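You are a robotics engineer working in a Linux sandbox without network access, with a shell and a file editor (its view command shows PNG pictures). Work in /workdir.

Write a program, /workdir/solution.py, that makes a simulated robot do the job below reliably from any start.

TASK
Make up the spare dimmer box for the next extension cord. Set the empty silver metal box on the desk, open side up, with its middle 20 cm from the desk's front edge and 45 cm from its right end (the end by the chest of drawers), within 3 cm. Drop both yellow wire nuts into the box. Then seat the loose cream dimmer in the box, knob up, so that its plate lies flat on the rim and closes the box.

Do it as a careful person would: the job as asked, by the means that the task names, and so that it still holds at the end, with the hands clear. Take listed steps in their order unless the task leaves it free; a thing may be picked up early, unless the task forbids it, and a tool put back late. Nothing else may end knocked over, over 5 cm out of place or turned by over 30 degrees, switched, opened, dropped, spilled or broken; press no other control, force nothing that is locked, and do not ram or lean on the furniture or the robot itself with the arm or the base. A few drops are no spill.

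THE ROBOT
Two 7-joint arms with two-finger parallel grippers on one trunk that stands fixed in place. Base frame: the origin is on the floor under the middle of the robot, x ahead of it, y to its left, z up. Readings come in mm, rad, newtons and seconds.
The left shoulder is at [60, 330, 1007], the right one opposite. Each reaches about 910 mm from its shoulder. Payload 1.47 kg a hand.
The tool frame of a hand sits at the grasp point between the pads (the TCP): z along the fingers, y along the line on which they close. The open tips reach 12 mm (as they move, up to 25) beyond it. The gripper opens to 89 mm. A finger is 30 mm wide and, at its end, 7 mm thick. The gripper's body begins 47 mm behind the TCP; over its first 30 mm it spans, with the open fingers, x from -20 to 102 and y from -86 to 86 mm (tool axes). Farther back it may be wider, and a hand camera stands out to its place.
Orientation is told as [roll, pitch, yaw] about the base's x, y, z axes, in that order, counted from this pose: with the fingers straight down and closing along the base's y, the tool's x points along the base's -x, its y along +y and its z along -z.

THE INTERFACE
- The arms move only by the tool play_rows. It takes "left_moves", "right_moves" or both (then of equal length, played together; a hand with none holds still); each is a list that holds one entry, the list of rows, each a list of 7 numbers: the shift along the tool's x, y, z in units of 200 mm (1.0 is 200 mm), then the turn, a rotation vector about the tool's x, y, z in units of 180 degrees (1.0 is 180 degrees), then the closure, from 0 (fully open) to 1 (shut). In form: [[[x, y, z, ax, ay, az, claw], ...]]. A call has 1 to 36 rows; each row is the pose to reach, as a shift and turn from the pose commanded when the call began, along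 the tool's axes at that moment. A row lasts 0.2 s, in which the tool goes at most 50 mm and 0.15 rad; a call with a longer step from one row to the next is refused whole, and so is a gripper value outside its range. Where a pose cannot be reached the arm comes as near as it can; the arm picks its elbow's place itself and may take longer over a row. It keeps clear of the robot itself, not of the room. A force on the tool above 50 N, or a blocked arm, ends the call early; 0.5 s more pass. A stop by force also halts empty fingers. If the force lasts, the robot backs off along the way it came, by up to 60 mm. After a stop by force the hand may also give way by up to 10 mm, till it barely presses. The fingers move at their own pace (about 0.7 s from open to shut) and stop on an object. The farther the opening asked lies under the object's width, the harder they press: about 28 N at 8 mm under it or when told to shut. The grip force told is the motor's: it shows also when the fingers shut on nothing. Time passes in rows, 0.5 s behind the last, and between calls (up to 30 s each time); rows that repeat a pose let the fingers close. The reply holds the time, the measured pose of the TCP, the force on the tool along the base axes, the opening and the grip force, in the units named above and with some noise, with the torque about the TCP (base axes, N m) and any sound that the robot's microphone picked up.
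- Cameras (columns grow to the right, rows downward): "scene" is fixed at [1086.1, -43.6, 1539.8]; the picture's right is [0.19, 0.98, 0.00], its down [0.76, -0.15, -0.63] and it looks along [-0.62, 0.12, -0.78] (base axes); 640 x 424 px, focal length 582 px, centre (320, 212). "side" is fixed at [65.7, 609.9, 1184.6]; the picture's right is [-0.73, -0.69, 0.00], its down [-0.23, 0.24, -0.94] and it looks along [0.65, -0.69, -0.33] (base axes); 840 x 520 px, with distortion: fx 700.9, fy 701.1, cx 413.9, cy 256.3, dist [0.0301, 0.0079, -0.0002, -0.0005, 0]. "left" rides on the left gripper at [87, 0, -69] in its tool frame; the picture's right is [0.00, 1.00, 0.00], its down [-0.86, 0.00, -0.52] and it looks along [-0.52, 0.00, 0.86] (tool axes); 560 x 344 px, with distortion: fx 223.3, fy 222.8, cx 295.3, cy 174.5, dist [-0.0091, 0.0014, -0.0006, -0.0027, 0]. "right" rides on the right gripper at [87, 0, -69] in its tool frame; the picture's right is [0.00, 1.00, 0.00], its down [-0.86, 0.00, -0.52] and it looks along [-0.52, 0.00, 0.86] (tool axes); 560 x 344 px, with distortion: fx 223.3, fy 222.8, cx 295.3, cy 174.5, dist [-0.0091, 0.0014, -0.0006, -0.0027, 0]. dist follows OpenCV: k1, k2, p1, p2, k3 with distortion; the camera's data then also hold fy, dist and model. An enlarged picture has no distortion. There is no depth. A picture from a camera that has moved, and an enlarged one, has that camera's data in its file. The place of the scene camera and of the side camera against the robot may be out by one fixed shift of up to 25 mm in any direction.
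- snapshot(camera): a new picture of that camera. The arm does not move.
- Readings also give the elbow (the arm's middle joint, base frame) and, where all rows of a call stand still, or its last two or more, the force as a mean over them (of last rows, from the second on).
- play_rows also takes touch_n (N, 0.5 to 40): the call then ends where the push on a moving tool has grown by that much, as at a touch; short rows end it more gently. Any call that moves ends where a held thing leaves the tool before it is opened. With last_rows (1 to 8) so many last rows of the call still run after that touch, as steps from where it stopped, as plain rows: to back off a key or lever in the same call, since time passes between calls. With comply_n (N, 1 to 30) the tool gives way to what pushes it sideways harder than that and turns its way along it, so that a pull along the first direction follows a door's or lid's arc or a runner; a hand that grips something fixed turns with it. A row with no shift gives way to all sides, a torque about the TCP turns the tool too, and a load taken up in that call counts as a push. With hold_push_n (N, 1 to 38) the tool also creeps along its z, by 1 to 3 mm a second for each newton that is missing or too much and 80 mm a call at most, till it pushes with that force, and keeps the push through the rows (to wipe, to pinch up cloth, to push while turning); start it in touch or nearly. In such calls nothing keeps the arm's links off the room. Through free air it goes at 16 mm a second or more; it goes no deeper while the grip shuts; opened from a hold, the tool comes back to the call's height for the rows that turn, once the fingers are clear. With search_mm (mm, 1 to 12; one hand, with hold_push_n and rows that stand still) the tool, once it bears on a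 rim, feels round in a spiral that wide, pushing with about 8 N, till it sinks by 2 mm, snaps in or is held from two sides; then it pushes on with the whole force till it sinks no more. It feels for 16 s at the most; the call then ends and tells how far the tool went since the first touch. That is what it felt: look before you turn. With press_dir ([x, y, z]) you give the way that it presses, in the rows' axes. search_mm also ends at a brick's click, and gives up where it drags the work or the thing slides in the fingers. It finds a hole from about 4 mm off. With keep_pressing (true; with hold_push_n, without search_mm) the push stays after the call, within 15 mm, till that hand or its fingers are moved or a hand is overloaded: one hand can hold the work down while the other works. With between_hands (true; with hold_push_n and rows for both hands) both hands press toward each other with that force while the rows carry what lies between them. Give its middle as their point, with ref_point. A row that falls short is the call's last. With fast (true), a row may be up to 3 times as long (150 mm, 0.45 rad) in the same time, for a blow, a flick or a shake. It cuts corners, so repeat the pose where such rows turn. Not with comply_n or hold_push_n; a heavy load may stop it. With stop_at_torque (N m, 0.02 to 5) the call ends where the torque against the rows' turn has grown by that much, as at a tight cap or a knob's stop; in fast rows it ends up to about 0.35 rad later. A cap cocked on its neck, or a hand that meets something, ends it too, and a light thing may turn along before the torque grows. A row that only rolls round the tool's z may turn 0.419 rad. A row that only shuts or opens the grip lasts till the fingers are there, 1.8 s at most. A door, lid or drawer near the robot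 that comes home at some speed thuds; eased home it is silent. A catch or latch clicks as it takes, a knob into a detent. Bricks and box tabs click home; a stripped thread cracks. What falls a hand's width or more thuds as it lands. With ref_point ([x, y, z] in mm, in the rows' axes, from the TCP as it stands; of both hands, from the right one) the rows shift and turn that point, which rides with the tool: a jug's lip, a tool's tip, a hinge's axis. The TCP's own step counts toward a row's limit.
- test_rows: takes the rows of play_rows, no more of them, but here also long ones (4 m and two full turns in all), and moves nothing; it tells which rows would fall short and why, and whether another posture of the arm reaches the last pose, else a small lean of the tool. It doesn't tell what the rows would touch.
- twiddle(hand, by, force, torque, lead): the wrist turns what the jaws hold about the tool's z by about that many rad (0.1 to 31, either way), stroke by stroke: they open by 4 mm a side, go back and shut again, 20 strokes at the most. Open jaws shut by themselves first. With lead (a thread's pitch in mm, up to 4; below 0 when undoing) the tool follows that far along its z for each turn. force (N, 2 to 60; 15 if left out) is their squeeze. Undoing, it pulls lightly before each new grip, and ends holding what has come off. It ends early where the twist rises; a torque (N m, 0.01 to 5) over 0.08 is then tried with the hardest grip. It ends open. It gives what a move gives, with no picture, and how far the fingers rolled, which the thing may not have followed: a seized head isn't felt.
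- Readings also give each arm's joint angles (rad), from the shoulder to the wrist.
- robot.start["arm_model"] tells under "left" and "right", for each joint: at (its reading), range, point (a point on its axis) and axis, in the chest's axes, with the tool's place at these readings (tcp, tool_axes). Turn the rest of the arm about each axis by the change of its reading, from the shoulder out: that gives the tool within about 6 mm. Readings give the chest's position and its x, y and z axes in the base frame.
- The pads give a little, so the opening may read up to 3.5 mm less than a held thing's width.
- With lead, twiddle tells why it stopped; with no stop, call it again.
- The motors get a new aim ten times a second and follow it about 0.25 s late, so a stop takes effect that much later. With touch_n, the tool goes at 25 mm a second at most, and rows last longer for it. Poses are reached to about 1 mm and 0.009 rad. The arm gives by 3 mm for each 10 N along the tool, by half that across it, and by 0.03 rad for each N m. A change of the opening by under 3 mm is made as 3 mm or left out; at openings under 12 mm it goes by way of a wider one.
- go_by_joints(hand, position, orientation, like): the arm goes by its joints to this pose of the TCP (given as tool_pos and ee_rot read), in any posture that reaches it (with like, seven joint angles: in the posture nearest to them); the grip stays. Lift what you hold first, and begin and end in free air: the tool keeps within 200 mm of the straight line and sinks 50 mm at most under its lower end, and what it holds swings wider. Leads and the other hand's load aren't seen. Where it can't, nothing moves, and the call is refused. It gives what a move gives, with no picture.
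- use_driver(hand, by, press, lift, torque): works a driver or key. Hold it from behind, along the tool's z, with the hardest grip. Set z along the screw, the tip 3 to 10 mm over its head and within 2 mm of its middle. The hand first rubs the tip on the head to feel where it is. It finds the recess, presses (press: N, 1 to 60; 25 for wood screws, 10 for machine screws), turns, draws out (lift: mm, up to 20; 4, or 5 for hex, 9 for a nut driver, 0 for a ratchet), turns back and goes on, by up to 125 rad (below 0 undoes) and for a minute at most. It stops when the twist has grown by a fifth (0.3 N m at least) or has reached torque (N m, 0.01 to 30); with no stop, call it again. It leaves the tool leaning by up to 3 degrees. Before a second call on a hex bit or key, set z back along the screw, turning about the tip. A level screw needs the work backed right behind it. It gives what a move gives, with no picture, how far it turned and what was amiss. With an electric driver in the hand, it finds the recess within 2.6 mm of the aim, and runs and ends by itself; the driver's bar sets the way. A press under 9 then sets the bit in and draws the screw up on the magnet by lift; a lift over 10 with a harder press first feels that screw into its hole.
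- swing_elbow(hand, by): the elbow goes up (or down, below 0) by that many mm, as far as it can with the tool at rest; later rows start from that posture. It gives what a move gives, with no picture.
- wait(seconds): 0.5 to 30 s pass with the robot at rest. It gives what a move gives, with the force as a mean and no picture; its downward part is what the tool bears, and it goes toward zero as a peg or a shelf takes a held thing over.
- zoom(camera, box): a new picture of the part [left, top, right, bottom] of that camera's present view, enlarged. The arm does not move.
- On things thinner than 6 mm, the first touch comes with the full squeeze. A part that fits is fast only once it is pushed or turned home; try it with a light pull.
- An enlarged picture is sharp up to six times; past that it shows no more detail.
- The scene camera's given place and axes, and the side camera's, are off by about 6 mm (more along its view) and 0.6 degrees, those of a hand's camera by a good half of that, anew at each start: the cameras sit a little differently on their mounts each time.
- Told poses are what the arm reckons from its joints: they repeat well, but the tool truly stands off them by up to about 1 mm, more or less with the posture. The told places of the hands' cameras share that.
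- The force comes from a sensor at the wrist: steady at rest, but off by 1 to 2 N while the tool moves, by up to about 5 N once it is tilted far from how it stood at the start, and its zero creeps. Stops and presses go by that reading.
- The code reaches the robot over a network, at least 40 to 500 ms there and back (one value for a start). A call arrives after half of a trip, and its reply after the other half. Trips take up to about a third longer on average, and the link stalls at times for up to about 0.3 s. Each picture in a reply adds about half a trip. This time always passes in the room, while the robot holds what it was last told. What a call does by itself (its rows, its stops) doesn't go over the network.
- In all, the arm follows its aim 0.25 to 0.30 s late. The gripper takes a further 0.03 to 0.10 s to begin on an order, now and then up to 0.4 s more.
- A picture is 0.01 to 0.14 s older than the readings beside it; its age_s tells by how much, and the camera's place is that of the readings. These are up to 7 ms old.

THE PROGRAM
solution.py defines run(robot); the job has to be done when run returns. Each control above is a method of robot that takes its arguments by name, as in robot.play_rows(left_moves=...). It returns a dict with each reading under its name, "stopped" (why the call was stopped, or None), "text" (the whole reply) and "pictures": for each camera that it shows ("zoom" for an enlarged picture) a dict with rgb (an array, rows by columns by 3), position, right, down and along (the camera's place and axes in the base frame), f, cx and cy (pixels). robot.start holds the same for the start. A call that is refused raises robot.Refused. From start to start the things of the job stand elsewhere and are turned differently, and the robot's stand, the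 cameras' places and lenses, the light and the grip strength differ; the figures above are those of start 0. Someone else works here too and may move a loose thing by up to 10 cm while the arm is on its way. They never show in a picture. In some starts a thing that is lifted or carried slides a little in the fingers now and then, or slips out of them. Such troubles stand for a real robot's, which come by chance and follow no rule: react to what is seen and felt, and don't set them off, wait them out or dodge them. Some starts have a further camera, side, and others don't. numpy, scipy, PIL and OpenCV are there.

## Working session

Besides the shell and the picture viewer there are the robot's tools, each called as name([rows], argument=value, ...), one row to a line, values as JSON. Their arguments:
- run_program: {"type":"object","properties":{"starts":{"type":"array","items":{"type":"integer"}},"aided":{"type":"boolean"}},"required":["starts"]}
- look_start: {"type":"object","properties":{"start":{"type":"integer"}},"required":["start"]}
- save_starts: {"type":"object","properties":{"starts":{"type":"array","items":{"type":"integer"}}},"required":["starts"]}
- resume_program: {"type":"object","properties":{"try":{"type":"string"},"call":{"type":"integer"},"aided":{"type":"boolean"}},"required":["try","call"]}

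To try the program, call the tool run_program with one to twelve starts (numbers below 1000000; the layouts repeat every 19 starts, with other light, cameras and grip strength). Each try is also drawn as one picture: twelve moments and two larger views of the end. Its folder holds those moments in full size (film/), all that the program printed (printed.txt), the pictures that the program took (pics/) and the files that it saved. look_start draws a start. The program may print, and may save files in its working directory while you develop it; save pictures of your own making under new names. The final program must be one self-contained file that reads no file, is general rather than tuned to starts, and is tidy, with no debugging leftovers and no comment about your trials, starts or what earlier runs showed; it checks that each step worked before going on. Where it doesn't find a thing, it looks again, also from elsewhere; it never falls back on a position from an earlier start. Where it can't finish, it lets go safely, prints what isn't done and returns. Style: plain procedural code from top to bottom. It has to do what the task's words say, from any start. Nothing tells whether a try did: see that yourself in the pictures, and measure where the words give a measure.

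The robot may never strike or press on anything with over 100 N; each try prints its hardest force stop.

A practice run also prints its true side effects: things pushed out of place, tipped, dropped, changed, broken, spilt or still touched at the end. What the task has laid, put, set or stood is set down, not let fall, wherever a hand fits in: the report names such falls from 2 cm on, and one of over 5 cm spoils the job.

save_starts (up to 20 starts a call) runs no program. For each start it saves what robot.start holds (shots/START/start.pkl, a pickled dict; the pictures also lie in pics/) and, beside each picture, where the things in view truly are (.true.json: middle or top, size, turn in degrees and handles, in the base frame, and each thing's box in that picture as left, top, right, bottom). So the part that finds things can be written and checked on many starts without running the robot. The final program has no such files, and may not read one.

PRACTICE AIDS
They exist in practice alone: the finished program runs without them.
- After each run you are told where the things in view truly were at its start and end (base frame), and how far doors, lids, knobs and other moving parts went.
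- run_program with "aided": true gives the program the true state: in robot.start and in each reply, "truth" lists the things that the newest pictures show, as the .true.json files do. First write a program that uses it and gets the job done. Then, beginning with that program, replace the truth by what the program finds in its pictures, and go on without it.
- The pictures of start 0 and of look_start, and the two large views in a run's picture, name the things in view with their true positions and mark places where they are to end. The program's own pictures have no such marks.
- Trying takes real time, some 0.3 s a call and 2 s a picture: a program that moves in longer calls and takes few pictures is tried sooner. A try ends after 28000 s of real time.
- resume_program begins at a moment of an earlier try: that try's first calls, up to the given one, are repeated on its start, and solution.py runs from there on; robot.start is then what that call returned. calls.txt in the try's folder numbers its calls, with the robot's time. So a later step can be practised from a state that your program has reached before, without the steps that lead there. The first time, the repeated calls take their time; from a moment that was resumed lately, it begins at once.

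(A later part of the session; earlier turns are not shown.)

```bash
cd /workdir && wc -l dev/core.py && cat dev/core.py
```

```text
1053 dev/core.py
"""Make up the spare dimmer box: place the box, drop in both wire nuts, seat the dimmer.

Lengths are in mm and angles in rad, in the base frame. A frame is a pair (point, axes):
  desk    at its front right corner, x away from the robot, y along the front edge
  box     in the middle of its rim, x toward the cable clamp
  dimmer  in the middle of its plate's outline, x away from its two leads
Everything is found with the two hand cameras.
"""
from contextlib import suppress
from itertools import combinations, product

import cv2
import numpy as np
from scipy.ndimage import gaussian_filter1d
from scipy.optimize import least_squares
from scipy.spatial.transform import Rotation as Rot
from scipy.stats import siegelslopes

DESK = 760.0
RIM = DESK + 41
BOX = np.array([56.5, 34.0])       # half the length and width of the rim
PLATE = np.array([57.0, 34.5])     # half the length and width of the dimmer's plate
PLATE_ON_DESK = DESK + 23
PLATE_OVER_RIM = 2.0
LEAD_ROOT = np.array([-23.0, 0.0, -16.0])
GOAL = [196.0, 450.0, RIM - DESK]  # of the rim's middle; the clamp adds length at the far end
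WOOD = np.array([1.61, 1.0, 0.57])  # the desk's red, green and blue, to which pictures are balanced
OPEN = 89.0
FINGERS_DOWN = np.diag([1.0, -1.0, -1.0])

# The way that curls the stiff leads into the box, so that the plate doesn't pinch them:
# where their root goes along the box and above its rim, and the plate's tilt in degrees.
TUCK = [(15, 106, 55), (15, 64, 55), (-45, 64, 55), (-60, 59, 55), (-50, 39, 55),
        (-40, 23, 50), (-32, 14, 35), (-26, 7, 20), (-23, 4, 0)]

STEPS = ['set the box in its place', 'drop both wire nuts into the box', 'seat the dimmer']


class GiveUp(Exception):
    """The job can't be finished."""


# ---------------------------------------------------------------- Frames

def level(xy, z, yaw=0.0):
    return np.array([xy[0], xy[1], z], float), Rot.from_euler('z', yaw).as_matrix()


def shifted(frame, by):
    return frame[0] + frame[1] @ by, frame[1]


def raised(frame, height):
    return frame[0] + [0, 0, height], frame[1]


def turned(frame, yaw=0.0, tilt=0.0, roll=0.0):
    return frame[0], frame[1] @ Rot.from_euler('xyz', [roll, -tilt, yaw]).as_matrix()


def nudged(frame, by):
    """The frame after a small shift and turn; the turn is given as mm on a 50 mm lever."""
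    return frame[0] + frame[1] @ by[:3], frame[1] @ Rot.from_rotvec(by[3:] / 50).as_matrix()


def riding(frame, thing, target):
    """Where a frame that is fixed to a thing ends when the thing goes to the target."""
    turn = target[1] @ thing[1].T
    return target[0] + turn @ (frame[0] - thing[0]), turn @ frame[1]


def local(frame, points):
    return (points - frame[0]) @ frame[1]


def yaw_of(frame):
    return np.arctan2(frame[1][1, 0], frame[1][0, 0])


def slant(frame):
    return np.arccos(min(1, frame[1][2, 2]))


def levelled(frame, within):
    """The frame made level, if it slants by no more than this."""
    return level(frame[0], frame[0][2], yaw_of(frame)) if slant(frame) <= within else frame


def wrapped(angle):
    return (angle + np.pi) % (2 * np.pi) - np.pi


def apart(a, b):
    return np.hypot(a[0] - b[0], a[1] - b[1])


def grid(frame, xs, ys):
    x, y = np.meshgrid(xs, ys, indexing='ij')
    return frame[0] + np.dstack([x, y]) @ frame[1][:, :2].T


def outside(frame, half, points):
    """How far the points lie outside a rectangle; negative within it."""
    return (np.abs(local(frame, points)[..., :2]) - half).max(-1)


def on_desk(desk, points, margin=0.0):
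    """Which points lie over the part of the desk that the arms can work on."""
    return outside(shifted(desk, [190, 565, 0]), [190, 565], points) < -margin


# ---------------------------------------------------------------- Moving an arm

def tool(arm):
    reply, name = arm['reply'], arm['name']
    axes = Rot.from_euler('xyz', reply[name + '_ee_rot']).as_matrix() @ np.diag([-1.0, 1.0, -1.0])
    return np.array(reply[name + '_tool_pos'], float), axes


def joints(arm):
    return np.array(arm['reply'][arm['name'] + '_joint angles'])


def holding(arm):
    return arm['reply'][arm['name'] + '_opening'] > arm['gap'] + 4


def tool_on(frame, depth):
    """The tool frame that points down the frame's z, with the TCP so far past its point."""
    return shifted((frame[0], frame[1] @ FINGERS_DOWN), [0, 0, depth])


def reachable(arm, frame):
    wrist = shifted(frame, [0, 0, -247])[0]
    return np.linalg.norm(wrist - [60, 330 * arm['side'], 1007]) < 706


def coordinates(arm, frame):
    """A tool frame as point, roll, pitch and yaw, the yaw unwound into the last joint's range."""
    middle = wrapped(yaw_of(tool(arm)) - arm['side'] * joints(arm)[6])
    roll, pitch, yaw = Rot.from_matrix(frame[1] @ FINGERS_DOWN).as_euler('xyz')
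    return np.r_[frame[0], roll, pitch, middle + wrapped(yaw - middle)]


def move(arm, *frames, gap=None, step=40.0, **options):
    """Take the tool through the frames and the fingers to the gap. True if the tool arrived."""
    if gap is not None:
        arm['gap'] = gap
    stops = [coordinates(arm, frame) for frame in (tool(arm), *frames)]
    path = []
    for a, b in zip(stops, stops[1:]):
        d = np.abs(b - a)
        count = max(1, np.linalg.norm(d[:3]) / step, np.hypot(d[3] + d[5], d[4]) / 0.125)
        path.extend(np.linspace(a, b, int(np.ceil(count)) + 1)[1:])
    path.append(stops[-1])
    for part in np.array_split(path, np.ceil(len(path) / 24)):
        point, axes = tool(arm)
        turns = Rot.from_matrix(axes.T @ Rot.from_euler('xyz', part[:, 3:]).as_matrix() @ FINGERS_DOWN)
        closure = np.full(len(part), 1 - arm['gap'] / OPEN)
        rows = np.c_[(part[:, :3] - point) @ axes / 200, turns.as_rotvec() / np.pi, closure]
        arm['reply'] = arm['robot'].play_rows(**{arm['name'] + '_moves': [rows.tolist()]}, **options)
        missed = np.abs(coordinates(arm, tool(arm)) - part[-1])
        if arm['reply']['stopped'] or missed[:3].max() > 6 or np.abs(wrapped(missed[3:])).max() > 0.06:
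            return False
    return True


def unwind(arm):
    """Well above the desk, take the arm's twisting joints back to the middle of their ranges."""
    move(arm, raised(tool(arm), max(0, DESK + 190 - tool(arm)[0][2])))
    robot, reply, name = arm['robot'], arm['reply'], arm['name']
    like = joints(arm) * [0, 0, 0, 1, 0, 0, 1] + [0.3, 0.4, 0, 0, 0, 0.8, 0]
    with suppress(robot.Refused):
        arm['reply'] = robot.go_by_joints(hand=name, position=reply[name + '_tool_pos'],
                                          orientation=reply[name + '_ee_rot'], like=like.tolist())


def reach(arm, frame, gap=None):
    """Take the empty hand to the frame, in a posture that leaves the shoulder free to turn. True if it arrived."""
    arrived = move(arm, frame, gap=gap)
    if abs(joints(arm)[2]) < 0.8:
        return arrived
    unwind(arm)
    return move(arm, frame)


def hover(arm, xy, height, yaw=0.0, tilt=0.4, gap=OPEN):
    """Put the hand's camera straight above a place on the desk."""
    frame = tool_on(turned(level(xy, DESK + height), yaw, tilt), 0)
    reach(arm, shifted(frame, [-87, 0, 69]), gap)


def park(arm):
    if tool(arm)[0][2] < DESK + 330 or arm['side'] * tool(arm)[0][1] < 270:
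        hover(arm, [500, 300 * arm['side']], 460, tilt=0.5)


def arm_for(arms, y):
    """The arm on this side of the desk, with the other one out of its way."""
    arm, other = arms if y > 0 else arms[::-1]
    park(other)
    return arm


def let_go(arm, gap=OPEN):
    move(arm, gap=gap)
    move(arm, raised(tool(arm), 55), step=25)


def set_down(arm, height, gap=OPEN):
    """Lower what the hand holds till it stands, about so far down, and leave it there."""
    if holding(arm):
        move(arm, raised(tool(arm), -height - 4), step=3, touch_n=4)
    let_go(arm, gap)


# ---------------------------------------------------------------- Pictures

def as_view(picture):
    axes = np.c_[picture['right'], picture['down'], picture['along']]
    return {'rgb': picture['rgb'].astype(np.float32), 'f': picture['f'],
            'camera': (np.array(picture['position'], float), axes),
            'centre': np.array([picture['cx'], picture['cy']]) - 0.5}


def corrected(view, mount, gain=1):
    return dict(view, camera=nudged(view['camera'], mount), rgb=view['rgb'] * np.float32(gain))


def project(view, points):
    seen = local(view['camera'], points)
    return seen[..., :2] / np.maximum(seen[..., 2:], 1) * view['f'] + view['centre']


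def unproject(view, pixels, z):
    point, axes = view['camera']
    rays = np.c_[(pixels - view['centre']) / view['f'], np.ones(len(pixels))] @ axes.T
    return point + rays * (z - point[2]) / rays[:, 2:]


def sample(view, points):
    pixels = project(view, points).astype(np.float32)
    return cv2.remap(view['rgb'], pixels[..., 0], pixels[..., 1], cv2.INTER_LINEAR)


def look(arm, point=None, radius=None):
    """A new view from the hand's camera: all of it, or enlarged to the radius round a point."""
    size = np.array(arm['lens']['rgb'].shape[1::-1])
    middle = half = size / 2
    if point is not None:
        lens = dict(arm['lens'], camera=riding(arm['lens']['camera'], arm['lens tool'], tool(arm)))
        half = half * min(1, lens['f'] * radius / local(lens['camera'], point)[2] / half[1])
        middle = np.clip(project(lens, point), half, size - half)
    corners = np.rint(np.r_[middle - half, middle + half]).astype(int).tolist()
    picture = arm['robot'].zoom(camera=arm['name'], box=corners)['pictures']['zoom']
    return corrected(as_view(picture), arm['mount'], arm['gain'])


def blurred(image, sigma):
    return cv2.GaussianBlur(image, (0, 0), sigma)


def ramp(value, zero, one):
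    return np.clip((value - zero) / (one - zero), 0, 1)


def yellowness(rgb):
    r, g, b = np.moveaxis(rgb, -1, 0)
    return (g - 0.45 * r - 0.55 * b) / (g + 20) * (r > g)


def is_wood(rgb):
    return ramp(yellowness(rgb), 0.02, -0.01) * ramp(rgb[..., 0] - rgb[..., 2], 15, 30)


def is_steel(rgb):
    r, _, b = np.moveaxis(rgb, -1, 0)
    return ramp(b / (r + 4), 0.62, 0.82)


def is_cream(rgb):
    r, g, b = np.moveaxis(rgb, -1, 0)
    tint = b / (g + 1)
    return ramp(g / (r + 4), 0.72, 0.8) * ramp(g, 50, 90) * ramp(tint, 0.96, 0.88) * ramp(tint, 0.4, 0.55)


def steel_light(rgb):
    return rgb[..., 2]


def cream_light(rgb):
    r, g, b = np.moveaxis(rgb, -1, 0)
    return np.maximum(0, np.minimum(3.3 * (g - b), 4.1 * (g - 0.62 * r)))


# ---------------------------------------------------------------- Cameras and desk

def grain_matches(views, area, reach):
    """Spots of wood grain that two views share: (view, view, pixels, pixels, weights)."""
    flats = [sample(view, area) for view in views]
    woods = [cv2.erode(is_wood(blurred(flat, 2)), np.ones((11, 11))) > 0 for flat in flats]
    lights = [np.log(flat[..., 0] + 10) for flat in flats]
    grains = [blurred(light, 1.2) - blurred(light, 5) for light in lights]
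    matches = []
    for i, j in combinations(range(len(views)), 2):
        found = []
        for r, c in product(range(45, area.shape[0] - 45, 25), range(55, area.shape[1] - 55, 35)):
            patch = np.s_[r - 22:r + 23, c - 32:c + 33]
            if np.mean(woods[i][patch] & woods[j][patch]) < 0.97:
                continue
            around = grains[j][r - 22 - reach:r + 23 + reach, c - 32 - reach:c + 33 + reach]
            score = cv2.matchTemplate(around, grains[i][patch], cv2.TM_CCOEFF_NORMED)
            u, v = np.unravel_index(score.argmax(), score.shape)
            if score[u, v] < 0.6 or min(u, v) == 0 or max(u, v) == 2 * reach:
                continue
            top = score[u - 1:u + 2, v - 1:v + 2].astype(float)
            cross = (top[0, 2] + top[2, 0] - top[0, 0] - top[2, 2]) / 4
            bend = np.array([[top[:, 1] @ [-1, 2, -1], cross], [cross, top[1] @ [-1, 2, -1]]])
            if np.linalg.eigvalsh(bend)[0] > 1e-4:
                du, dv = np.linalg.solve(2 * bend, [top[2, 1] - top[0, 1], top[1, 2] - top[1, 0]])
                there = area[r, c] + [u + du - reach, v + dv - reach, 0]
                found.append((area[r, c], there, 8 * np.linalg.cholesky(bend).T))
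        if found:
            here, there, weights = map(np.array, zip(*found))
            matches.append((i, j, project(views[i], here), project(views[j], there), weights))
    return matches


def grain_misfit(unknowns, views, matches):
    """Residuals for a correction of the camera's mount, followed by the arm's error in each view."""
    mount, errors = unknowns[:6], unknowns[6:].reshape(-1, 3)
    views = [dict(view, camera=shifted(nudged(view['camera'], mount), error))
             for view, error in zip(views, errors)]
    misfit = [mount / [2, 2, 5, 0.2, 0.2, 0.2], errors.ravel() / 0.7]
    for i, j, here, there, weights in matches:
        between = unproject(views[i], here, DESK) - unproject(views[j], there, DESK)
        misfit.append((weights @ between[:, :2, None]).ravel())
    return np.concatenate(misfit)


def calibrate(arm):
    """Find the camera's colour cast and how it sits on its mount. Returns a view from high up."""
    y = 50 + 230 * arm['side']
    way = np.sign(coordinates(arm, tool(arm))[5])
    views = []
    for x, yaw, tilt in ((520, 2.6, 0.0), (620, 1.3, 0.3), (560, 0.0, 0.5)):
        hover(arm, [x, y], 270, way * yaw, tilt)
        views.append(look(arm))
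    park(arm)
    views.append(look(arm))
    area = grid(level([400, y - 300], DESK), np.arange(400), np.arange(600))
    colours = blurred(sample(views[-1], area[130:300]), 3).reshape(-1, 3) + 1
    glare = colours[:, 2] / colours[:, 0]
    wood = np.median(colours[glare <= np.median(glare)], axis=0)
    arm['gain'] = WOOD * wood[1] / wood
    unknowns = np.zeros(6 + 3 * len(views))
    for reach in (18, 5):
        matches = grain_matches([corrected(view, unknowns[:6], arm['gain']) for view in views], area, reach)
        unknowns = least_squares(grain_misfit, unknowns, args=(views, matches), loss='soft_l1', f_scale=1.5).x
    arm['mount'] = unknowns[:6]
    return corrected(views[-1], arm['mount'], arm['gain'])


def wood_starts(view, lines):
    """The point on each line, a row of points, at which its first stretch of wood begins."""
    total = np.cumsum(is_wood(blurred(sample(view, lines), 0.8)) > 0.35, axis=1)
    stretch = total[:, 10:] - total[:, :-10] == 10
    return lines[np.arange(len(lines)), stretch.argmax(1)][stretch.any(1) & ~stretch[:, 0]]


def desk_in(view):
    """The desk's frame, or None if the view doesn't show its front edge and right end."""
    lines = grid(level([0, 0], DESK), np.arange(300, 660, 2), np.arange(-380, 160, 6))
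    front = wood_starts(view, lines.transpose(1, 0, 2))
    if len(front) < 30:
        return None
    slope, x = siegelslopes(front[:, 0], front[:, 1])
    edge = level([x, 0], DESK, -np.arctan(slope))
    end = local(edge, wood_starts(view, grid(edge, np.arange(10, 130, 4), np.arange(-720, -220, 2))))[:, 1]
< truncated lines 382-705 >

def in_place(box, goal):
    return apart(box[0], goal[0]) < 10 and abs(wrapped(yaw_of(box) - yaw_of(goal))) < 0.12


def move_box(arm, box, goal):
    """One go at carrying the box to its place. Returns where to look for it next."""
    leans = [(0, tilt, roll) for roll in (0, 0.15, -0.15) for tilt in (0.22, 0.35, 0.1, 0, -0.12)]
    grip = approach(arm, box, 10, leans)
    now = grip and fit_box(look(arm), box)
    if now and close_on(arm, riding(grip, box, now)):
        carry(arm, riding(grip, box, goal), 32)
        return tool(arm)[0]
    return box[0]


# ---------------------------------------------------------------- The wire nuts

def fingertips_on(frame, tilt):
    return tool_on(turned(frame, 0, tilt), -25.5)


def nut_grip(arm, desk, box, nut, lying, view):
    """The grip on a nut that is within reach and leaves the fingers most room."""
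    near = grid(level(nut[0], PLATE_ON_DESK), np.arange(-48, 49, 3), np.arange(-48, 49, 3))
    plate = cv2.erode(is_cream(sample(view, near)), np.ones((3, 3))) > 0.5
    taken = (plate & on_desk(desk, near, 6)) | (outside(shifted(box, [8, 0, 0]), BOX + [8, 0], near) < 0)
    for other, width, _ in yellow_blobs(view, 0.115):
        if width > 5 and apart(other[0], nut[0]) > 8:
            taken |= outside(other, [3, 3], near) < 0
    yaws = [yaw_of(nut), wrapped(yaw_of(nut) + np.pi)] if lying else np.linspace(-2.4, 2.4, 17)
    tilts = (0.03, 0.25, 0.4) if lying else (0.25, 0.4, 0.55)
    choices = []
    for yaw, aside, tilt in product(yaws, (0, 8, -8), tilts):
        height = 15 * np.sin(tilt) + (-2 if lying else 3.5)
        tips = shifted(level(nut[0], DESK + height, yaw), [aside, 0, 0])
        room = outside(shifted(tips, [-5, 0, 0]), [21, 32], near[taken]).min(initial=5)
        grip = fingertips_on(tips, tilt)
        cost = abs(yaw) + abs(aside) / 4 + 8 * tilt - room + 100 * (not reachable(arm, raised(grip, 45)))
        choices.append((cost, grip))
    return min(choices, key=lambda choice: choice[0])[1]


def pick_nut(arm, nut, lying, grip):
    """True once the fingers hold the nut."""
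    if not reach(arm, raised(grip, 45)) or nut_near(look(arm, nut[0], 40), nut[0], 6) is None:
        return False
    move(arm, raised(grip, 8), step=5, touch_n=4)
    move(arm, grip, step=2, touch_n=3)
    if tool(arm)[0][2] < grip[0][2] + 5:
        if arm['reply']['stopped']:
            move(arm, raised(tool(arm), 1))
        move(arm, gap=0)
        if holding(arm):
            return True
    let_go(arm, 32)
    return False


def free_place_in(box, view):
    """A place for a nut in the box that is clear of the other nut and of the dimmer's body."""
    others = [frame[0] for frame, width, _ in yellow_blobs(view, 0.06)
              if 6 < width < 20 and outside(box, BOX, frame[0]) < 0]
    places = [shifted(box, [30, y, -28]) for y in (9.5, -9.5)]
    return max(places, key=lambda place: min([apart(place[0], other) for other in others], default=0))


def drop_nut(arm, box, place):
    """Carry the nut into the box and let it go just above the floor; put it back if the box has gone."""
    start = tool(arm)
    arrived = bring(arm, raised(start, 45), fingertips_on(shifted(box, [-5, 0, 21]), 0.45), step=28)
    if not holding(arm):
        return
    now = arrived and fit_box(look(arm), box, beyond=5)
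    if not now:
        move(arm, raised(start, 45), step=28)
        set_down(arm, 45, 32)
        return
    release = fingertips_on(riding(place, box, now), 0.45)
    above = shifted(release, [0, 0, -52])
    move(arm, above)
    move(arm, release, step=5, touch_n=4)
    move(arm, gap=15)
    move(arm, above, step=20)


def both_nuts_show(arm, box):
    """Look into the box from its sides too, in case a tab hides a nut."""
    for aside in ([0, 25, 0], [0, -25, 0], [-30, 0, 0], [30, 0, 0]):
        hover(arm, shifted(box, aside)[0], 190)
        if nuts_in_box(look(arm, box[0], 80), box) >= 2:
            return True
    return False


# ---------------------------------------------------------------- The dimmer

def pick_dimmer(arm, dimmer, grip):
    """Grip the plate across its width. Returns where it was just then, or None if it isn't held."""
    now = fit_plate(look(arm), dimmer, may_tilt=False)
    return now if now and close_on(arm, riding(grip, dimmer, now)) else None


def bring_nearer(arm, dimmer):
    """Shift and turn a dimmer that the hand can't take the right way round where it lies."""
    leans = [(yaw, tilt, roll) for roll in (0, 0.15, -0.15) for yaw in (np.pi, 0) for tilt in (0.22, 0.35, 0)]
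    grip = approach(arm, dimmer, -10, leans)
    if grip is None:
        raise GiveUp('the dimmer is out of reach')
    if pick_dimmer(arm, dimmer, grip):
        shoulder = np.array([60, 330 * arm['side'], 0])
        place = shoulder + (dimmer[0] - shoulder) * min(1, 630 / apart(dimmer[0], shoulder))
        carry(arm, riding(grip, dimmer, level(place, PLATE_ON_DESK, 0.75 * yaw_of(dimmer))), 35)


def tuck_frames(box):
    return [shifted(turned(shifted(box, [x, 0, z]), 0, np.radians(tilt)), -LEAD_ROOT) for x, z, tilt in TUCK]


def held_plate(arm, hold):
    """Measure the plate in the hand, where it may have slid. A hold is (tool frame, dimmer frame)."""
    view = look(arm)
    expected = riding(hold[1], hold[0], tool(arm))
    return tool(arm), fit_plate(view, expected) or expected


def slide_home(arm, hold, box):
    """Slide the plate to and fro under a light push till its screws sink into the holes of the box's tabs."""
    height = local(box, hold[1][0])[2]
    for way, aside in ((1, 0), (-1, 0.8), (1, -0.8)):
        ends = [riding(*hold, shifted(box, [x * way, aside, height])) for x in (-2, 2)]
        move(arm, *ends, step=0.4, hold_push_n=3)
        if tool(arm)[0][2] < hold[0][0][2] - 1.3:
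            return


def lower_onto_rim(arm, hold, box):
    """Lower the plate onto the box and slide it home.

    A finger that lands on the rim is tried a little aside. If it still does,
    the fingers open, go down round both plate and box and squeeze them into line.
    """
    for aside in (0, 0.7, -0.7, 1.4, -1.4, None):
        hold = held_plate(arm, hold)
        height = local(box, hold[1][0])[2]
        if not holding(arm):
            break
        if height < PLATE_OVER_RIM + 4.5:
            slide_home(arm, hold, box)
            break
        if aside is None:
            move(arm, gap=82)
            close_on(arm, riding(*hold, raised(box, PLATE_OVER_RIM)))
        else:
            move(arm, riding(*hold, shifted(box, [-2, aside, min(height + 3, 20)])), step=5, touch_n=6)
            move(arm, riding(*hold, shifted(box, [-2, aside, 0])), step=1.5, touch_n=4)
    let_go(arm)


def carry_over(arm, hold, box):
    """Bring the dimmer over the box from its near end. Returns where the box is now, or None on a mishap."""
    side = np.clip(local(box, hold[1][0])[1], -80, 80)
    stops = [-118, side, 24], [-118, 0, 24], [-96, 0, 36], [-35, 0, 36]
    way = [raised(hold[0], 42)] + [riding(*hold, shifted(box, stop)) for stop in stops]
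    if not bring(arm, *way):
        return None
    now = fit_box(look(arm), box, beyond=30)
    if now is None:
        bring(arm, *way[::-1])
    return now


def put_dimmer_in(arm, hold, box):
    """Curl the leads into the box and set the plate on its rim. True if it got that far."""
    box = carry_over(arm, hold, box)
    if box and bring(arm, riding(*hold, raised(box, 36))):
        hold = held_plate(arm, hold)
        above, *tuck = [riding(*hold, frame) for frame in tuck_frames(box)]
        if bring(arm, above, step=12) and bring(arm, *tuck, step=12):
            lower_onto_rim(arm, hold, box)
            return True
    set_down(arm, 120)
    return False


def leads_stick_out(view, bare, box):
    """Whether something thin and dark lies round the box where its bare view shows wood."""
    area = grid(raised(box, -25), np.arange(-88, 64, 0.5), np.arange(-60, 60, 0.5))
    before, after = (blurred(sample(one, area), 1.5) for one in (bare, view))
    other = (before[..., 0] < 45) | (is_cream(before) > 0.5)
    ring = (outside(box, BOX * 1.2, area) > 4) & (cv2.dilate(other.astype(np.uint8), np.ones((9, 9))) == 0)
    lights = np.log(after[..., 0] + 8), np.log((after[..., 0] + 8) / (before[..., 0] + 8))
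    darks = [cv2.morphologyEx(light, cv2.MORPH_BLACKHAT, np.ones((13, 13))) > 0.3 for light in lights]
    return np.sum(darks[0] & darks[1] & ring) / 4 > 8


def press_home(arm, dimmer, box):
    """Slide a plate that lies on the box into its seat, with a fingertip on either side of the knob."""
    press = fingertips_on(shifted(dimmer, [12, 0, 0]), 0.22)
    move(arm, raised(press, 45), gap=50)
    move(arm, press, step=3, touch_n=3)
    if tool(arm)[0][2] < press[0][2] + 9:
        slide_home(arm, (tool(arm), dimmer), box)
    move(arm, raised(tool(arm), 40), step=20)


def settle_dimmer(arm, box, bare):
    """Check the plate from above and press it home where it is a little off. True once it closes the box."""
    for presses_left, allowed_gap in ((2, 1.1), (1, 1.6), (0, 3)):
        hover(arm, box[0], 210)
        view = look(arm, box[0], 92)
        dimmer = fit_plate(view, raised(box, PLATE_OVER_RIM))
        if dimmer is None or not knob_shows(view, dimmer) or leads_stick_out(view, bare, box):
            return False
        now = box[0] + clamp_in(view, box)[1] - clamp_in(bare, box)[1], box[1]
        corners = local(raised(now, PLATE_OVER_RIM), grid(dimmer, *np.outer(PLATE, [-1, 1])))
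        off, gaps = np.abs(np.abs(corners[..., :2]) - PLATE), corners[..., 2]
        if off.max() < 2.5 and gaps.mean() < allowed_gap and gaps.max() < allowed_gap + 2:
            return True
        if presses_left:
            press_home(arm, levelled(dimmer, within=np.pi), now)
    return False


def lift_off(arm, dimmer, box, place):
    """Take the dimmer off the box, drawing its leads out, and set it down at the place."""
    grip = approach(arm, dimmer, -10, [(0, tilt, 0) for tilt in (0.22, 0.35, 0.5, 0.65, 0.9)])
    if grip and pick_dimmer(arm, dimmer, grip):
        way = [riding(grip, dimmer, frame) for frame in tuck_frames(box)[4::-1]]
        if bring(arm, raised(tool(arm), 20), *way, riding(grip, dimmer, shifted(box, [-35, 0, 45])), step=12):
            carry(arm, riding(grip, dimmer, place), 45)
        else:
            set_down(arm, 120)


def tip_back(arm, dimmer, place):
    """Pinch the upper edge of a dimmer on its side and set it down at the place, tilted so that it rolls flat."""
    up = np.sign(dimmer[1][2, 1])
    edge = turned(shifted(dimmer, [0, up * (PLATE[1] - 9), -1]), roll=-up * np.pi / 2)
    grip = fingertips_on(edge, 0.3)
    if move(arm, shifted(grip, [0, 0, -50]), gap=24) and move(arm, grip, step=4, touch_n=4):
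        move(arm, gap=0)
        end = riding(grip, dimmer, turned(raised(place, 7), roll=0.68 * up))
        if move(arm, raised(grip, 45), raised(end, grip[0][2] + 45 - end[0][2]), raised(end, 10), step=22):
            move(arm, raised(end, -4), step=3, touch_n=4)
    move(arm, gap=32)
    move(arm, shifted(tool(arm), [0, 0, -70]), step=8)


def lies_flat(dimmer):
    return dimmer[0][2] < PLATE_ON_DESK + 8 and slant(dimmer) < 0.2


def lay_flat(arm, desk, box, place):
    """If the dimmer near the place is on the box, leans on it or has tipped over, lay it flat beside the box."""
    beside = level(shifted(box, [-30, 160 * arm['side'], 0])[0], PLATE_ON_DESK)
    for _ in range(3):
        found = inspect_dimmer(arm, desk, level(place, RIM)[0])
        if found is None or lies_flat(found[0]):
            return
        dimmer = max(found[0], turned(found[0], np.pi), key=lambda way: way[1][:, 0] @ box[1][:, 0])
        if abs(dimmer[1][2, 1]) > 0.6:
            tip_back(arm, dimmer, beside)
        else:
            lift_off(arm, dimmer, box, beside)
        place = tool(arm)[0]


def seat_dimmer(arms, desk, box):
    """One go at seating the dimmer. Returns the arm that was used and whether the box is closed."""
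    arm, dimmer = find_dimmer(arms, desk, box)
    if not lies_flat(dimmer):
        lay_flat(arm, desk, box, dimmer[0])
        return arm, False
    found = inspect_box(arm, desk, box[0])
    if found is None:
        return arm, False
    _, box, bare = found
    grip = approach(arm, dimmer, -7, [(0, 0.22, 0), (0, 0.35, 0)])
    if grip is None:
        bring_nearer(arm, dimmer)
        return arm, False
    dimmer = pick_dimmer(arm, dimmer, grip)
    if dimmer is None:
        return arm, False
    on_rim = put_dimmer_in(arm, (tool(arm), dimmer), box)
    place = tool(arm)[0]
    if on_rim and settle_dimmer(arm, box, bare):
        return arm, True
    lay_flat(arm, desk, box, place)
    return arm, False


# ---------------------------------------------------------------- The job

def make_up_box(arms, todo):
    """Look into the box, do the first step that isn't done, and so on. Keeps the to-do list up to date."""
    left, right = arms
    desk = find_desk(right, calibrate(right))
    calibrate(left)
    goal = shifted(desk, GOAL)
    arm, place, nuts_picked = left, None, 0
    for _ in range(24):
        arm, box, view = find_box(arms, desk, arm, place)
        place = box[0]
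        if not in_place(box, goal):
            todo[:] = STEPS
            place = move_box(arm, box, goal)
            continue
        if min(nuts_picked, nuts_in_box(view, box)) < 2:
            todo[:] = STEPS[1:]
            found = find_loose_nut(arms, desk, arm['side'], box)
            if found:
                arm, nut, lying, nut_view = found
                if pick_nut(arm, nut, lying, nut_grip(arm, desk, box, nut, lying, nut_view)):
                    nuts_picked += 1
                    drop_nut(arm, box, free_place_in(box, view))
                continue
            if not both_nuts_show(arm_for(arms, place[1]), box):
                raise GiveUp('a wire nut is missing')
        todo[:] = STEPS[2:]
        arm, closed = seat_dimmer(arms, desk, box)
        if closed:
            todo.clear()
            return
    raise GiveUp('too many attempts failed')


def withdraw(arm):
    """Set down whatever the hand still holds and take it clear of the desk."""
    if holding(arm) or tool(arm)[0][2] < DESK + 90:
        set_down(arm, tool(arm)[0][2] - DESK - 25, min(OPEN, arm['gap'] + 32))
    park(arm)


def run(robot):
    arms = []
    for name, side in (('left', 1), ('right', -1)):
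        arm = {'robot': robot, 'name': name, 'side': side, 'reply': robot.start, 'gap': OPEN,
               'mount': np.zeros(6), 'gain': 1, 'lens': as_view(robot.start['pictures'][name])}
        arm['lens tool'] = tool(arm)
        arms.append(arm)
    todo = list(STEPS)
    try:
        make_up_box(arms, todo)
        print('Done: the box is in its place, with both wire nuts in it and the dimmer seated.')
    except (GiveUp, robot.Refused) as reason:
        print(f"Stopped, as {reason}. Not done: {'; '.join(todo)}.")
    for arm in arms:
        withdraw(arm)
```

```bash
cd /workdir && sed -n 380,708p dev/core.py
```

```text
    if np.sum(np.abs(local(edge, front)[:, 0]) < 4) < 30 or len(end) < 12:
        return None
    if np.mean(np.abs(end - np.median(end)) < 5) < 0.6:
        return None
    return shifted(edge, [0, np.median(end), 0])


def find_desk(arm, view):
    desk = desk_in(view)
    for xy in ([440, -330], [540, -230], [400, -250]):
        if desk is None:
            hover(arm, xy, 440, tilt=0.5)
            desk = desk_in(look(arm))
    if desk is None:
        raise GiveUp("the desk's edges were not found")
    return desk


# ---------------------------------------------------------------- Measuring rectangles

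def spot(view, desk, colour, half, z, middle, span):
    """The rough frame of a rectangle of this colour and size near the middle, or None."""
    area = grid(level(middle, z), np.arange(-span[0], span[0], 2), np.arange(-span[1], span[1], 2))
    mask = colour(blurred(sample(view, area), 0.7)) * on_desk(desk, area)
    around = grid(level([0, 0], 0), np.arange(-80, 81, 2), np.arange(-80, 81, 2))
    best, frame = 0.42, None
    for yaw in np.radians(np.arange(-90, 90, 3)):
        out = outside(level([0, 0], 0, yaw), half, around)
        within, border = out < 0, (out > 1) & (out < 9)
        score = cv2.filter2D(mask, -1, within / within.sum() - border / border.sum(),
                             borderType=cv2.BORDER_CONSTANT)
        if score.max() > best:
            best, frame = score.max(), level(area.reshape(-1, 3)[score.argmax()], z, yaw)
    return frame


def outline(half, beyond=-np.inf):
    """Points along a rectangle's sides, from x = beyond on, and their outward normals."""
    along = np.linspace(-0.9, 0.9, 25)
    normals = np.repeat([[1, 0, 0], [-1, 0, 0], [0, 1, 0], [0, -1, 0]], len(along), axis=0)
    points = (normals + normals[:, [1, 0, 2]] * np.tile(along, 4)[:, None]) * [*half, 0]
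    return points[points[:, 0] > beyond], normals[points[:, 0] > beyond]


def edge_profiles(view, frame, points, normals, light, offsets, blur):
    """How steeply the light falls outward at these offsets from each point: plain and relative."""
    lines = points[:, None] + normals[:, None] * offsets[:, None]
    strips = [sample(view, frame[0] + (lines + normals[:, None, [1, 0, 2]] * aside) @ frame[1].T)
              for aside in np.linspace(-1.2, 1.2, 5)]
    seen, spacing = light(np.mean(strips, axis=0)), offsets[1] - offsets[0]
    fall = -gaussian_filter1d(seen, blur / spacing, order=1, mode='nearest') / spacing
    return fall, fall / (gaussian_filter1d(seen, blur / spacing, mode='nearest') + 15)


def edge_misfit(nudge, frame, eye, edges, points, normals, stiffness):
    frame = nudged(frame, nudge)
    eye, edges = local(frame, eye), local(frame, edges)
    hits = eye + (edges - eye) * eye[2] / (eye[2] - edges[:, 2:])
    return np.r_[((hits - points) * normals).sum(1), 0.02 * nudge[2], stiffness * nudge[3:5]]


def fit_edges(view, frame, points, normals, light, widths, may_tilt):
    """Snap an outline to the edges near it. Returns its frame and the share of its worst side that fits."""
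    for width in widths:
        offsets = np.arange(-width, width, 0.05)
        fall, contrast = edge_profiles(view, frame, points, normals, light, offsets, 0.2 + 0.05 * width)
        edges = frame[0] + (points + normals * offsets[fall.argmax(1), None]) @ frame[1].T
        best = least_squares(edge_misfit, np.zeros(6), loss='soft_l1', f_scale=0.15, max_nfev=60,
                             args=(frame, view['camera'][0], edges, points, normals, 0.02 if may_tilt else 50))
        frame = nudged(frame, best.x)
    fits = (np.abs(best.fun[:-3]) < 0.6) & (contrast.max(1) > 0.1)
    return frame, min(fits[(normals == side).all(1)].mean() for side in np.unique(normals, axis=0))


def fit_box(view, box, beyond=-np.inf):
    """The box's exact frame, if its rim shows within some mm of the given one."""
    points, normals = outline(BOX, beyond)
    offsets = np.arange(-14, 14, 0.25)
    contrast = edge_profiles(view, box, points, normals, steel_light, offsets, 0.6)[1]
    contrast = cv2.dilate(np.clip(contrast, 0, 0.2), np.ones((1, 5)))
    steps = np.arange(-6, 6.1, 0.75)
    nudges = np.array([[x, y, 0, 0, 0, 0.8 * turn] for x, y, turn in product(steps, repeat=3)])
    outward = nudges @ np.c_[normals, np.cross(points, normals) / 50].T
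    support = contrast[np.arange(len(points)), np.searchsorted(offsets, outward)].sum(1)
    exact, share = fit_edges(view, nudged(box, nudges[support.argmax()]), points, normals, steel_light, [1.5], False)
    return exact if share > 0.35 and abs(exact[0][2] - box[0][2]) < 8 else None


def fit_askew_box(view, box):
    """The exact frame of a box that stands askew on something small, or None."""
    fits = [fit_edges(view, turned(raised(box, 10), 0, *lean), *outline(BOX), steel_light, [9, 5, 2.5, 1.5], True)
            for lean in product((0, 0.28, -0.28), repeat=2)]
    box, share = max(fits, key=lambda fit: fit[1])
    return levelled(box, within=0.06) if share > 0.55 and -5 < box[0][2] - RIM < 24 else None


def fit_plate(view, dimmer, may_tilt=True):
    """The dimmer's exact frame, if its plate shows within a centimetre of the given one."""
    fits = [fit_edges(view, dimmer, *outline(PLATE), cream_light, widths, may_tilt)
            for widths in ([12, 8, 4, 1.5], [3, 1.5])]
    dimmer, share = max(fits, key=lambda fit: fit[1])
    return dimmer if share > (0.55 if may_tilt else 0.25) else None


def knob_shows(view, dimmer):
    """Whether the cream knob is in the outline's middle, not the box's floor or the dimmer's dark back."""
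    red, _, blue = sample(view, grid(dimmer, np.arange(-20, 21), np.arange(-18, 19))).T + 1
    return np.percentile(blue / red, 35) < 0.79 and np.percentile(red, 25) > 0.52 * np.percentile(red, 90)


def plate_by_corners(view, desk, place):
    """The rough frame of a plate near the place, at any slant, if its four corners show."""
    area = grid(level(place, PLATE_ON_DESK), np.arange(-150, 150), np.arange(-180, 180))
    rgb = blurred(sample(view, area), 0.8)
    mask = ((is_cream(rgb) - is_steel(rgb) > 0.2) & on_desk(desk, area, 2)).astype(np.uint8)
    mask = cv2.morphologyEx(mask, cv2.MORPH_OPEN, np.ones((3, 3)))
    model = np.array([[1, 1, 0], [1, -1, 0], [-1, -1, 0], [-1, 1, 0]]) * [*PLATE, 0]
    for contour in cv2.findContours(mask, cv2.RETR_EXTERNAL, cv2.CHAIN_APPROX_SIMPLE)[0]:
        hull = cv2.approxPolyDP(cv2.convexHull(contour), 0.7, True)[:, 0]
        if cv2.contourArea(contour) < 2500 or len(hull) < 4:
            continue
        corners = max(np.array(list(combinations(hull, 4))), key=cv2.contourArea)
        rays = (project(view, area[corners[:, 1], corners[:, 0]]) - view['centre']) / view['f']
        for first in (0, 1):
            _, turn, shift, misfit = cv2.solvePnPGeneric(np.roll(model, first, 0), rays, np.eye(3), None)
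            point, axes = nudged(view['camera'], np.r_[shift[0], 50 * turn[0]].ravel())
            if misfit.item() < 0.009 and axes[2, 2] > 0.4 and DESK < point[2] < RIM + 40:
                return point, axes
    return None


def clamp_in(view, box):
    """How much the clamp's strap stands out beyond the box's +x end, and where it is."""
    area = grid(level(box[0], DESK + 35, yaw_of(box)), np.arange(56, 84, 0.5), np.arange(-26, 26, 0.5))
    strap = np.zeros((21, 73), bool)
    strap[:13, 6:-6] = True
    shape = (strap / strap.sum() - ~strap / (~strap).sum()).astype(np.float32)
    rgb = sample(view, area)
    score = cv2.matchTemplate(steel_light(rgb) * is_steel(rgb), shape, cv2.TM_CCORR)
    i, j = np.unravel_index(score.argmax(), score.shape)
    return score[i, j], area[i + 6, j + 36]


def lead_contrast(view, dimmer):
    """How clearly two thin dark leads run out from the plate's -x end."""
    area = grid(shifted(dimmer, [0, 0, -20]), -np.arange(66, 118, 0.5), np.arange(-45, 45, 0.5))
    light = blurred(np.log(sample(view, area)[..., 0] + 8), 1.2)
    dark = np.clip(np.minimum(np.roll(light, 6, 1), np.roll(light, -6, 1)) - light, -0.3, 0.6)
    rows = np.arange(len(dark))
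    lines = np.rint([first + slope * rows for first in range(6, 40) for slope in np.arange(-0.1, 0.21, 0.02)])
    return sum(dark[rows, 90 + side * lines.astype(int)].mean(1).max() for side in (-1, 1))


def away_from_leads(dimmer, view):
    """The dimmer's frame the right way round. Curled leads don't show, but it was set down with them nearest."""
    return max(dimmer, turned(dimmer, np.pi),
               key=lambda way: (max(lead_contrast(view, way), 0.15), np.cos(yaw_of(way))))


# ---------------------------------------------------------------- Seeing wire nuts

def yellow_blobs(view, threshold):
    """The yellow things that the view shows whole: (frame along their length, width, length)."""
    mask = (yellowness(blurred(view['rgb'], 0.9)) > threshold).astype(np.uint8)
    _, labels, stats, _ = cv2.connectedComponentsWithStats(mask)
    cut = {0, *labels[0], *labels[-1], *labels[:, 0], *labels[:, -1]}
    blobs = []
    for label in np.flatnonzero(stats[:, cv2.CC_STAT_AREA] >= 8):
        if label not in cut:
            points = unproject(view, np.argwhere(labels == label)[:, ::-1], DESK + 8)
            spread, ways = np.linalg.eigh(np.cov(points[:, :2].T))
            frame = level(points.mean(0), DESK + 8, np.arctan2(ways[1, 1], ways[0, 1]))
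            blobs.append((frame, *4 * np.sqrt(np.abs(spread))))
    return blobs


def nut_near(view, place, radius):
    """The nut nearest to the place in a close view, as (frame, whether it lies), or None."""
    nuts = [(frame, length > 1.5 * width) for frame, width, length in yellow_blobs(view, 0.115)
            if 6.5 < width < 17 and length < 34 and apart(frame[0], place) < radius]
    return min(nuts, key=lambda nut: apart(nut[0][0], place), default=None)


def nuts_in_box(view, box):
    area = grid(raised(box, -30), np.arange(-53, 53, 0.5), np.arange(-31, 31, 0.5))
    mask = (yellowness(blurred(sample(view, area), 1.2)) > 0.06).astype(np.uint8)
    cores = cv2.erode(mask, cv2.getStructuringElement(cv2.MORPH_ELLIPSE, (9, 9)))
    areas = cv2.connectedComponentsWithStats(cores)[2][1:, cv2.CC_STAT_AREA] / 4
    return int(np.sum((areas > 4) & (areas < 300)) + np.sum((areas > 105) & (areas < 300)))


# ---------------------------------------------------------------- Finding things

def surveys(arms, desk, side):
    """Views of the desk from one high place after another, beginning on this side."""
    for depth, height in ((70, 460), (140, 340)):
        for y in side * np.array([280, -280, 60, -60, 460, -460]):
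            arm = arm_for(arms, y)
            hover(arm, [desk[0][0] + depth, y], height, tilt=0.5)
            yield look(arm)


def inspect_box(arm, desk, place):
    """Measure the box from straight above. Returns (arm, box, view), or None if it isn't there."""
    for _ in range(3):
        hover(arm, place, 210)
        view = look(arm, level(place, RIM)[0], 92)
        box = spot(view, desk, is_steel, BOX, RIM, place, (130, 150))
        if box is None:
            return None
        if apart(box[0], place) < 12:
            box = fit_box(view, box) or fit_askew_box(view, box)
            return box and (arm, max(box, turned(box, np.pi), key=lambda way: clamp_in(view, way)[0]), view)
        place = box[0]
    return None


def find_box(arms, desk, arm, place):
    found = None if place is None else inspect_box(arm, desk, place)
    if found:
        return found
    for view in surveys(arms, desk, arm['side']):
        box = spot(view, desk, is_steel, BOX, RIM, view['camera'][0], (330, 400))
        found = box and inspect_box(arm_for(arms, box[0][1]), desk, box[0])
        if found:
            return found
    raise GiveUp('no metal box was found standing open side up')


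def inspect_nut(arm, place):
    """Measure a nut from straight above. Returns (arm, nut, whether it lies, view), or None."""
    for _ in range(3):
        hover(arm, place, 200, gap=32)
        view = look(arm, place, 60)
        found = nut_near(view, place, 50)
        if found is None:
            return None
        if apart(found[0][0], place) < 15:
            return arm, *found, view
        place = found[0][0]
    return None


def find_loose_nut(arms, desk, side, box):
    for view in surveys(arms, desk, side):
        places = [frame[0] for frame, width, length in yellow_blobs(view, 0.115)
                  if 5 < width < 22 and length < 45 and on_desk(desk, frame[0], -8)
                  and outside(box, BOX, frame[0]) > 2]
        for place in sorted(places, key=lambda place: apart(place, view['camera'][0])):
            found = inspect_nut(arm_for(arms, place[1]), place)
            if found and outside(box, BOX, found[1][0]) > 2:
                return found
    return None


def inspect_dimmer(arm, desk, place):
    """Measure the dimmer's plate from straight above. Returns (dimmer, view), or None."""
    for _ in range(3):
        hover(arm, place, 230)
        view = look(arm, place, 135)
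        flat = spot(view, desk, is_cream, PLATE, place[2], place, (150, 180))
        rough = plate_by_corners(view, desk, place) or flat
        if rough is None:
            return None
        if apart(rough[0], place) < 20:
            dimmer = fit_plate(view, rough) or fit_plate(view, flat or rough) or rough
            dimmer = fit_plate(view, levelled(dimmer, within=0.06), may_tilt=False)
            return (dimmer, view) if dimmer and knob_shows(view, dimmer) else None
        place = rough[0]
    return None


def without_box(view, box):
    corners = [grid(raised(box, height), *np.outer(BOX, [-1, 1])) for height in (0, DESK - RIM)]
    hull = cv2.convexHull(project(view, np.reshape(corners, (8, 3))).astype(np.int32))
    return dict(view, rgb=cv2.fillConvexPoly(view['rgb'].copy(), hull, (0, 0, 0)))


def find_dimmer(arms, desk, box):
    for view in surveys(arms, desk, -1):
        dimmer = spot(without_box(view, box), desk, is_cream, PLATE, PLATE_ON_DESK, view['camera'][0], (330, 450))
        if dimmer:
            arm = arm_for(arms, dimmer[0][1])
            found = inspect_dimmer(arm, desk, dimmer[0])
            if found:
                return arm, away_from_leads(*found)
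    raise GiveUp('no loose dimmer was found lying knob up')


# ---------------------------------------------------------------- Gripping and carrying

def approach(arm, thing, depth, leans):
    """Open the hand above the thing in the first (yaw, tilt, roll) within reach. Returns that grip or None."""
    grips = [tool_on(turned(thing, *lean), depth) for lean in leans]
    for grip in [grip for grip in grips if reachable(arm, raised(grip, 55))][:3]:
        if reach(arm, raised(grip, 55), OPEN):
            return grip
    return None


def close_on(arm, grip):
    """Go down round the box or the plate and squeeze it. True if it is held."""
    move(arm, grip, gap=82, step=5, touch_n=5)
    if np.linalg.norm(tool(arm)[0] - grip[0]) < 7:
        move(arm, gap=55)
        if 63 < arm['reply'][arm['name'] + '_opening'] < 70.7:
            return True
    let_go(arm)
    return False


def bring(arm, *frames, step=22.0):
    """Move with a thing in the hand. True if it got there."""
    return move(arm, *frames, step=step) and holding(arm)


def carry(arm, end, lift):
    """Lift what the hand holds and set it down with the tool at the end frame."""
    above = raised(end, lift)
    bring(arm, raised(tool(arm), max(0, above[0][2] - tool(arm)[0][2])), above)
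    set_down(arm, tool(arm)[0][2] - end[0][2])


# ---------------------------------------------------------------- The box

def in_place(box, goal):
    return apart(box[0], goal[0]) < 10 and abs(wrapped(yaw_of(box) - yaw_of(goal))) < 0.12
```

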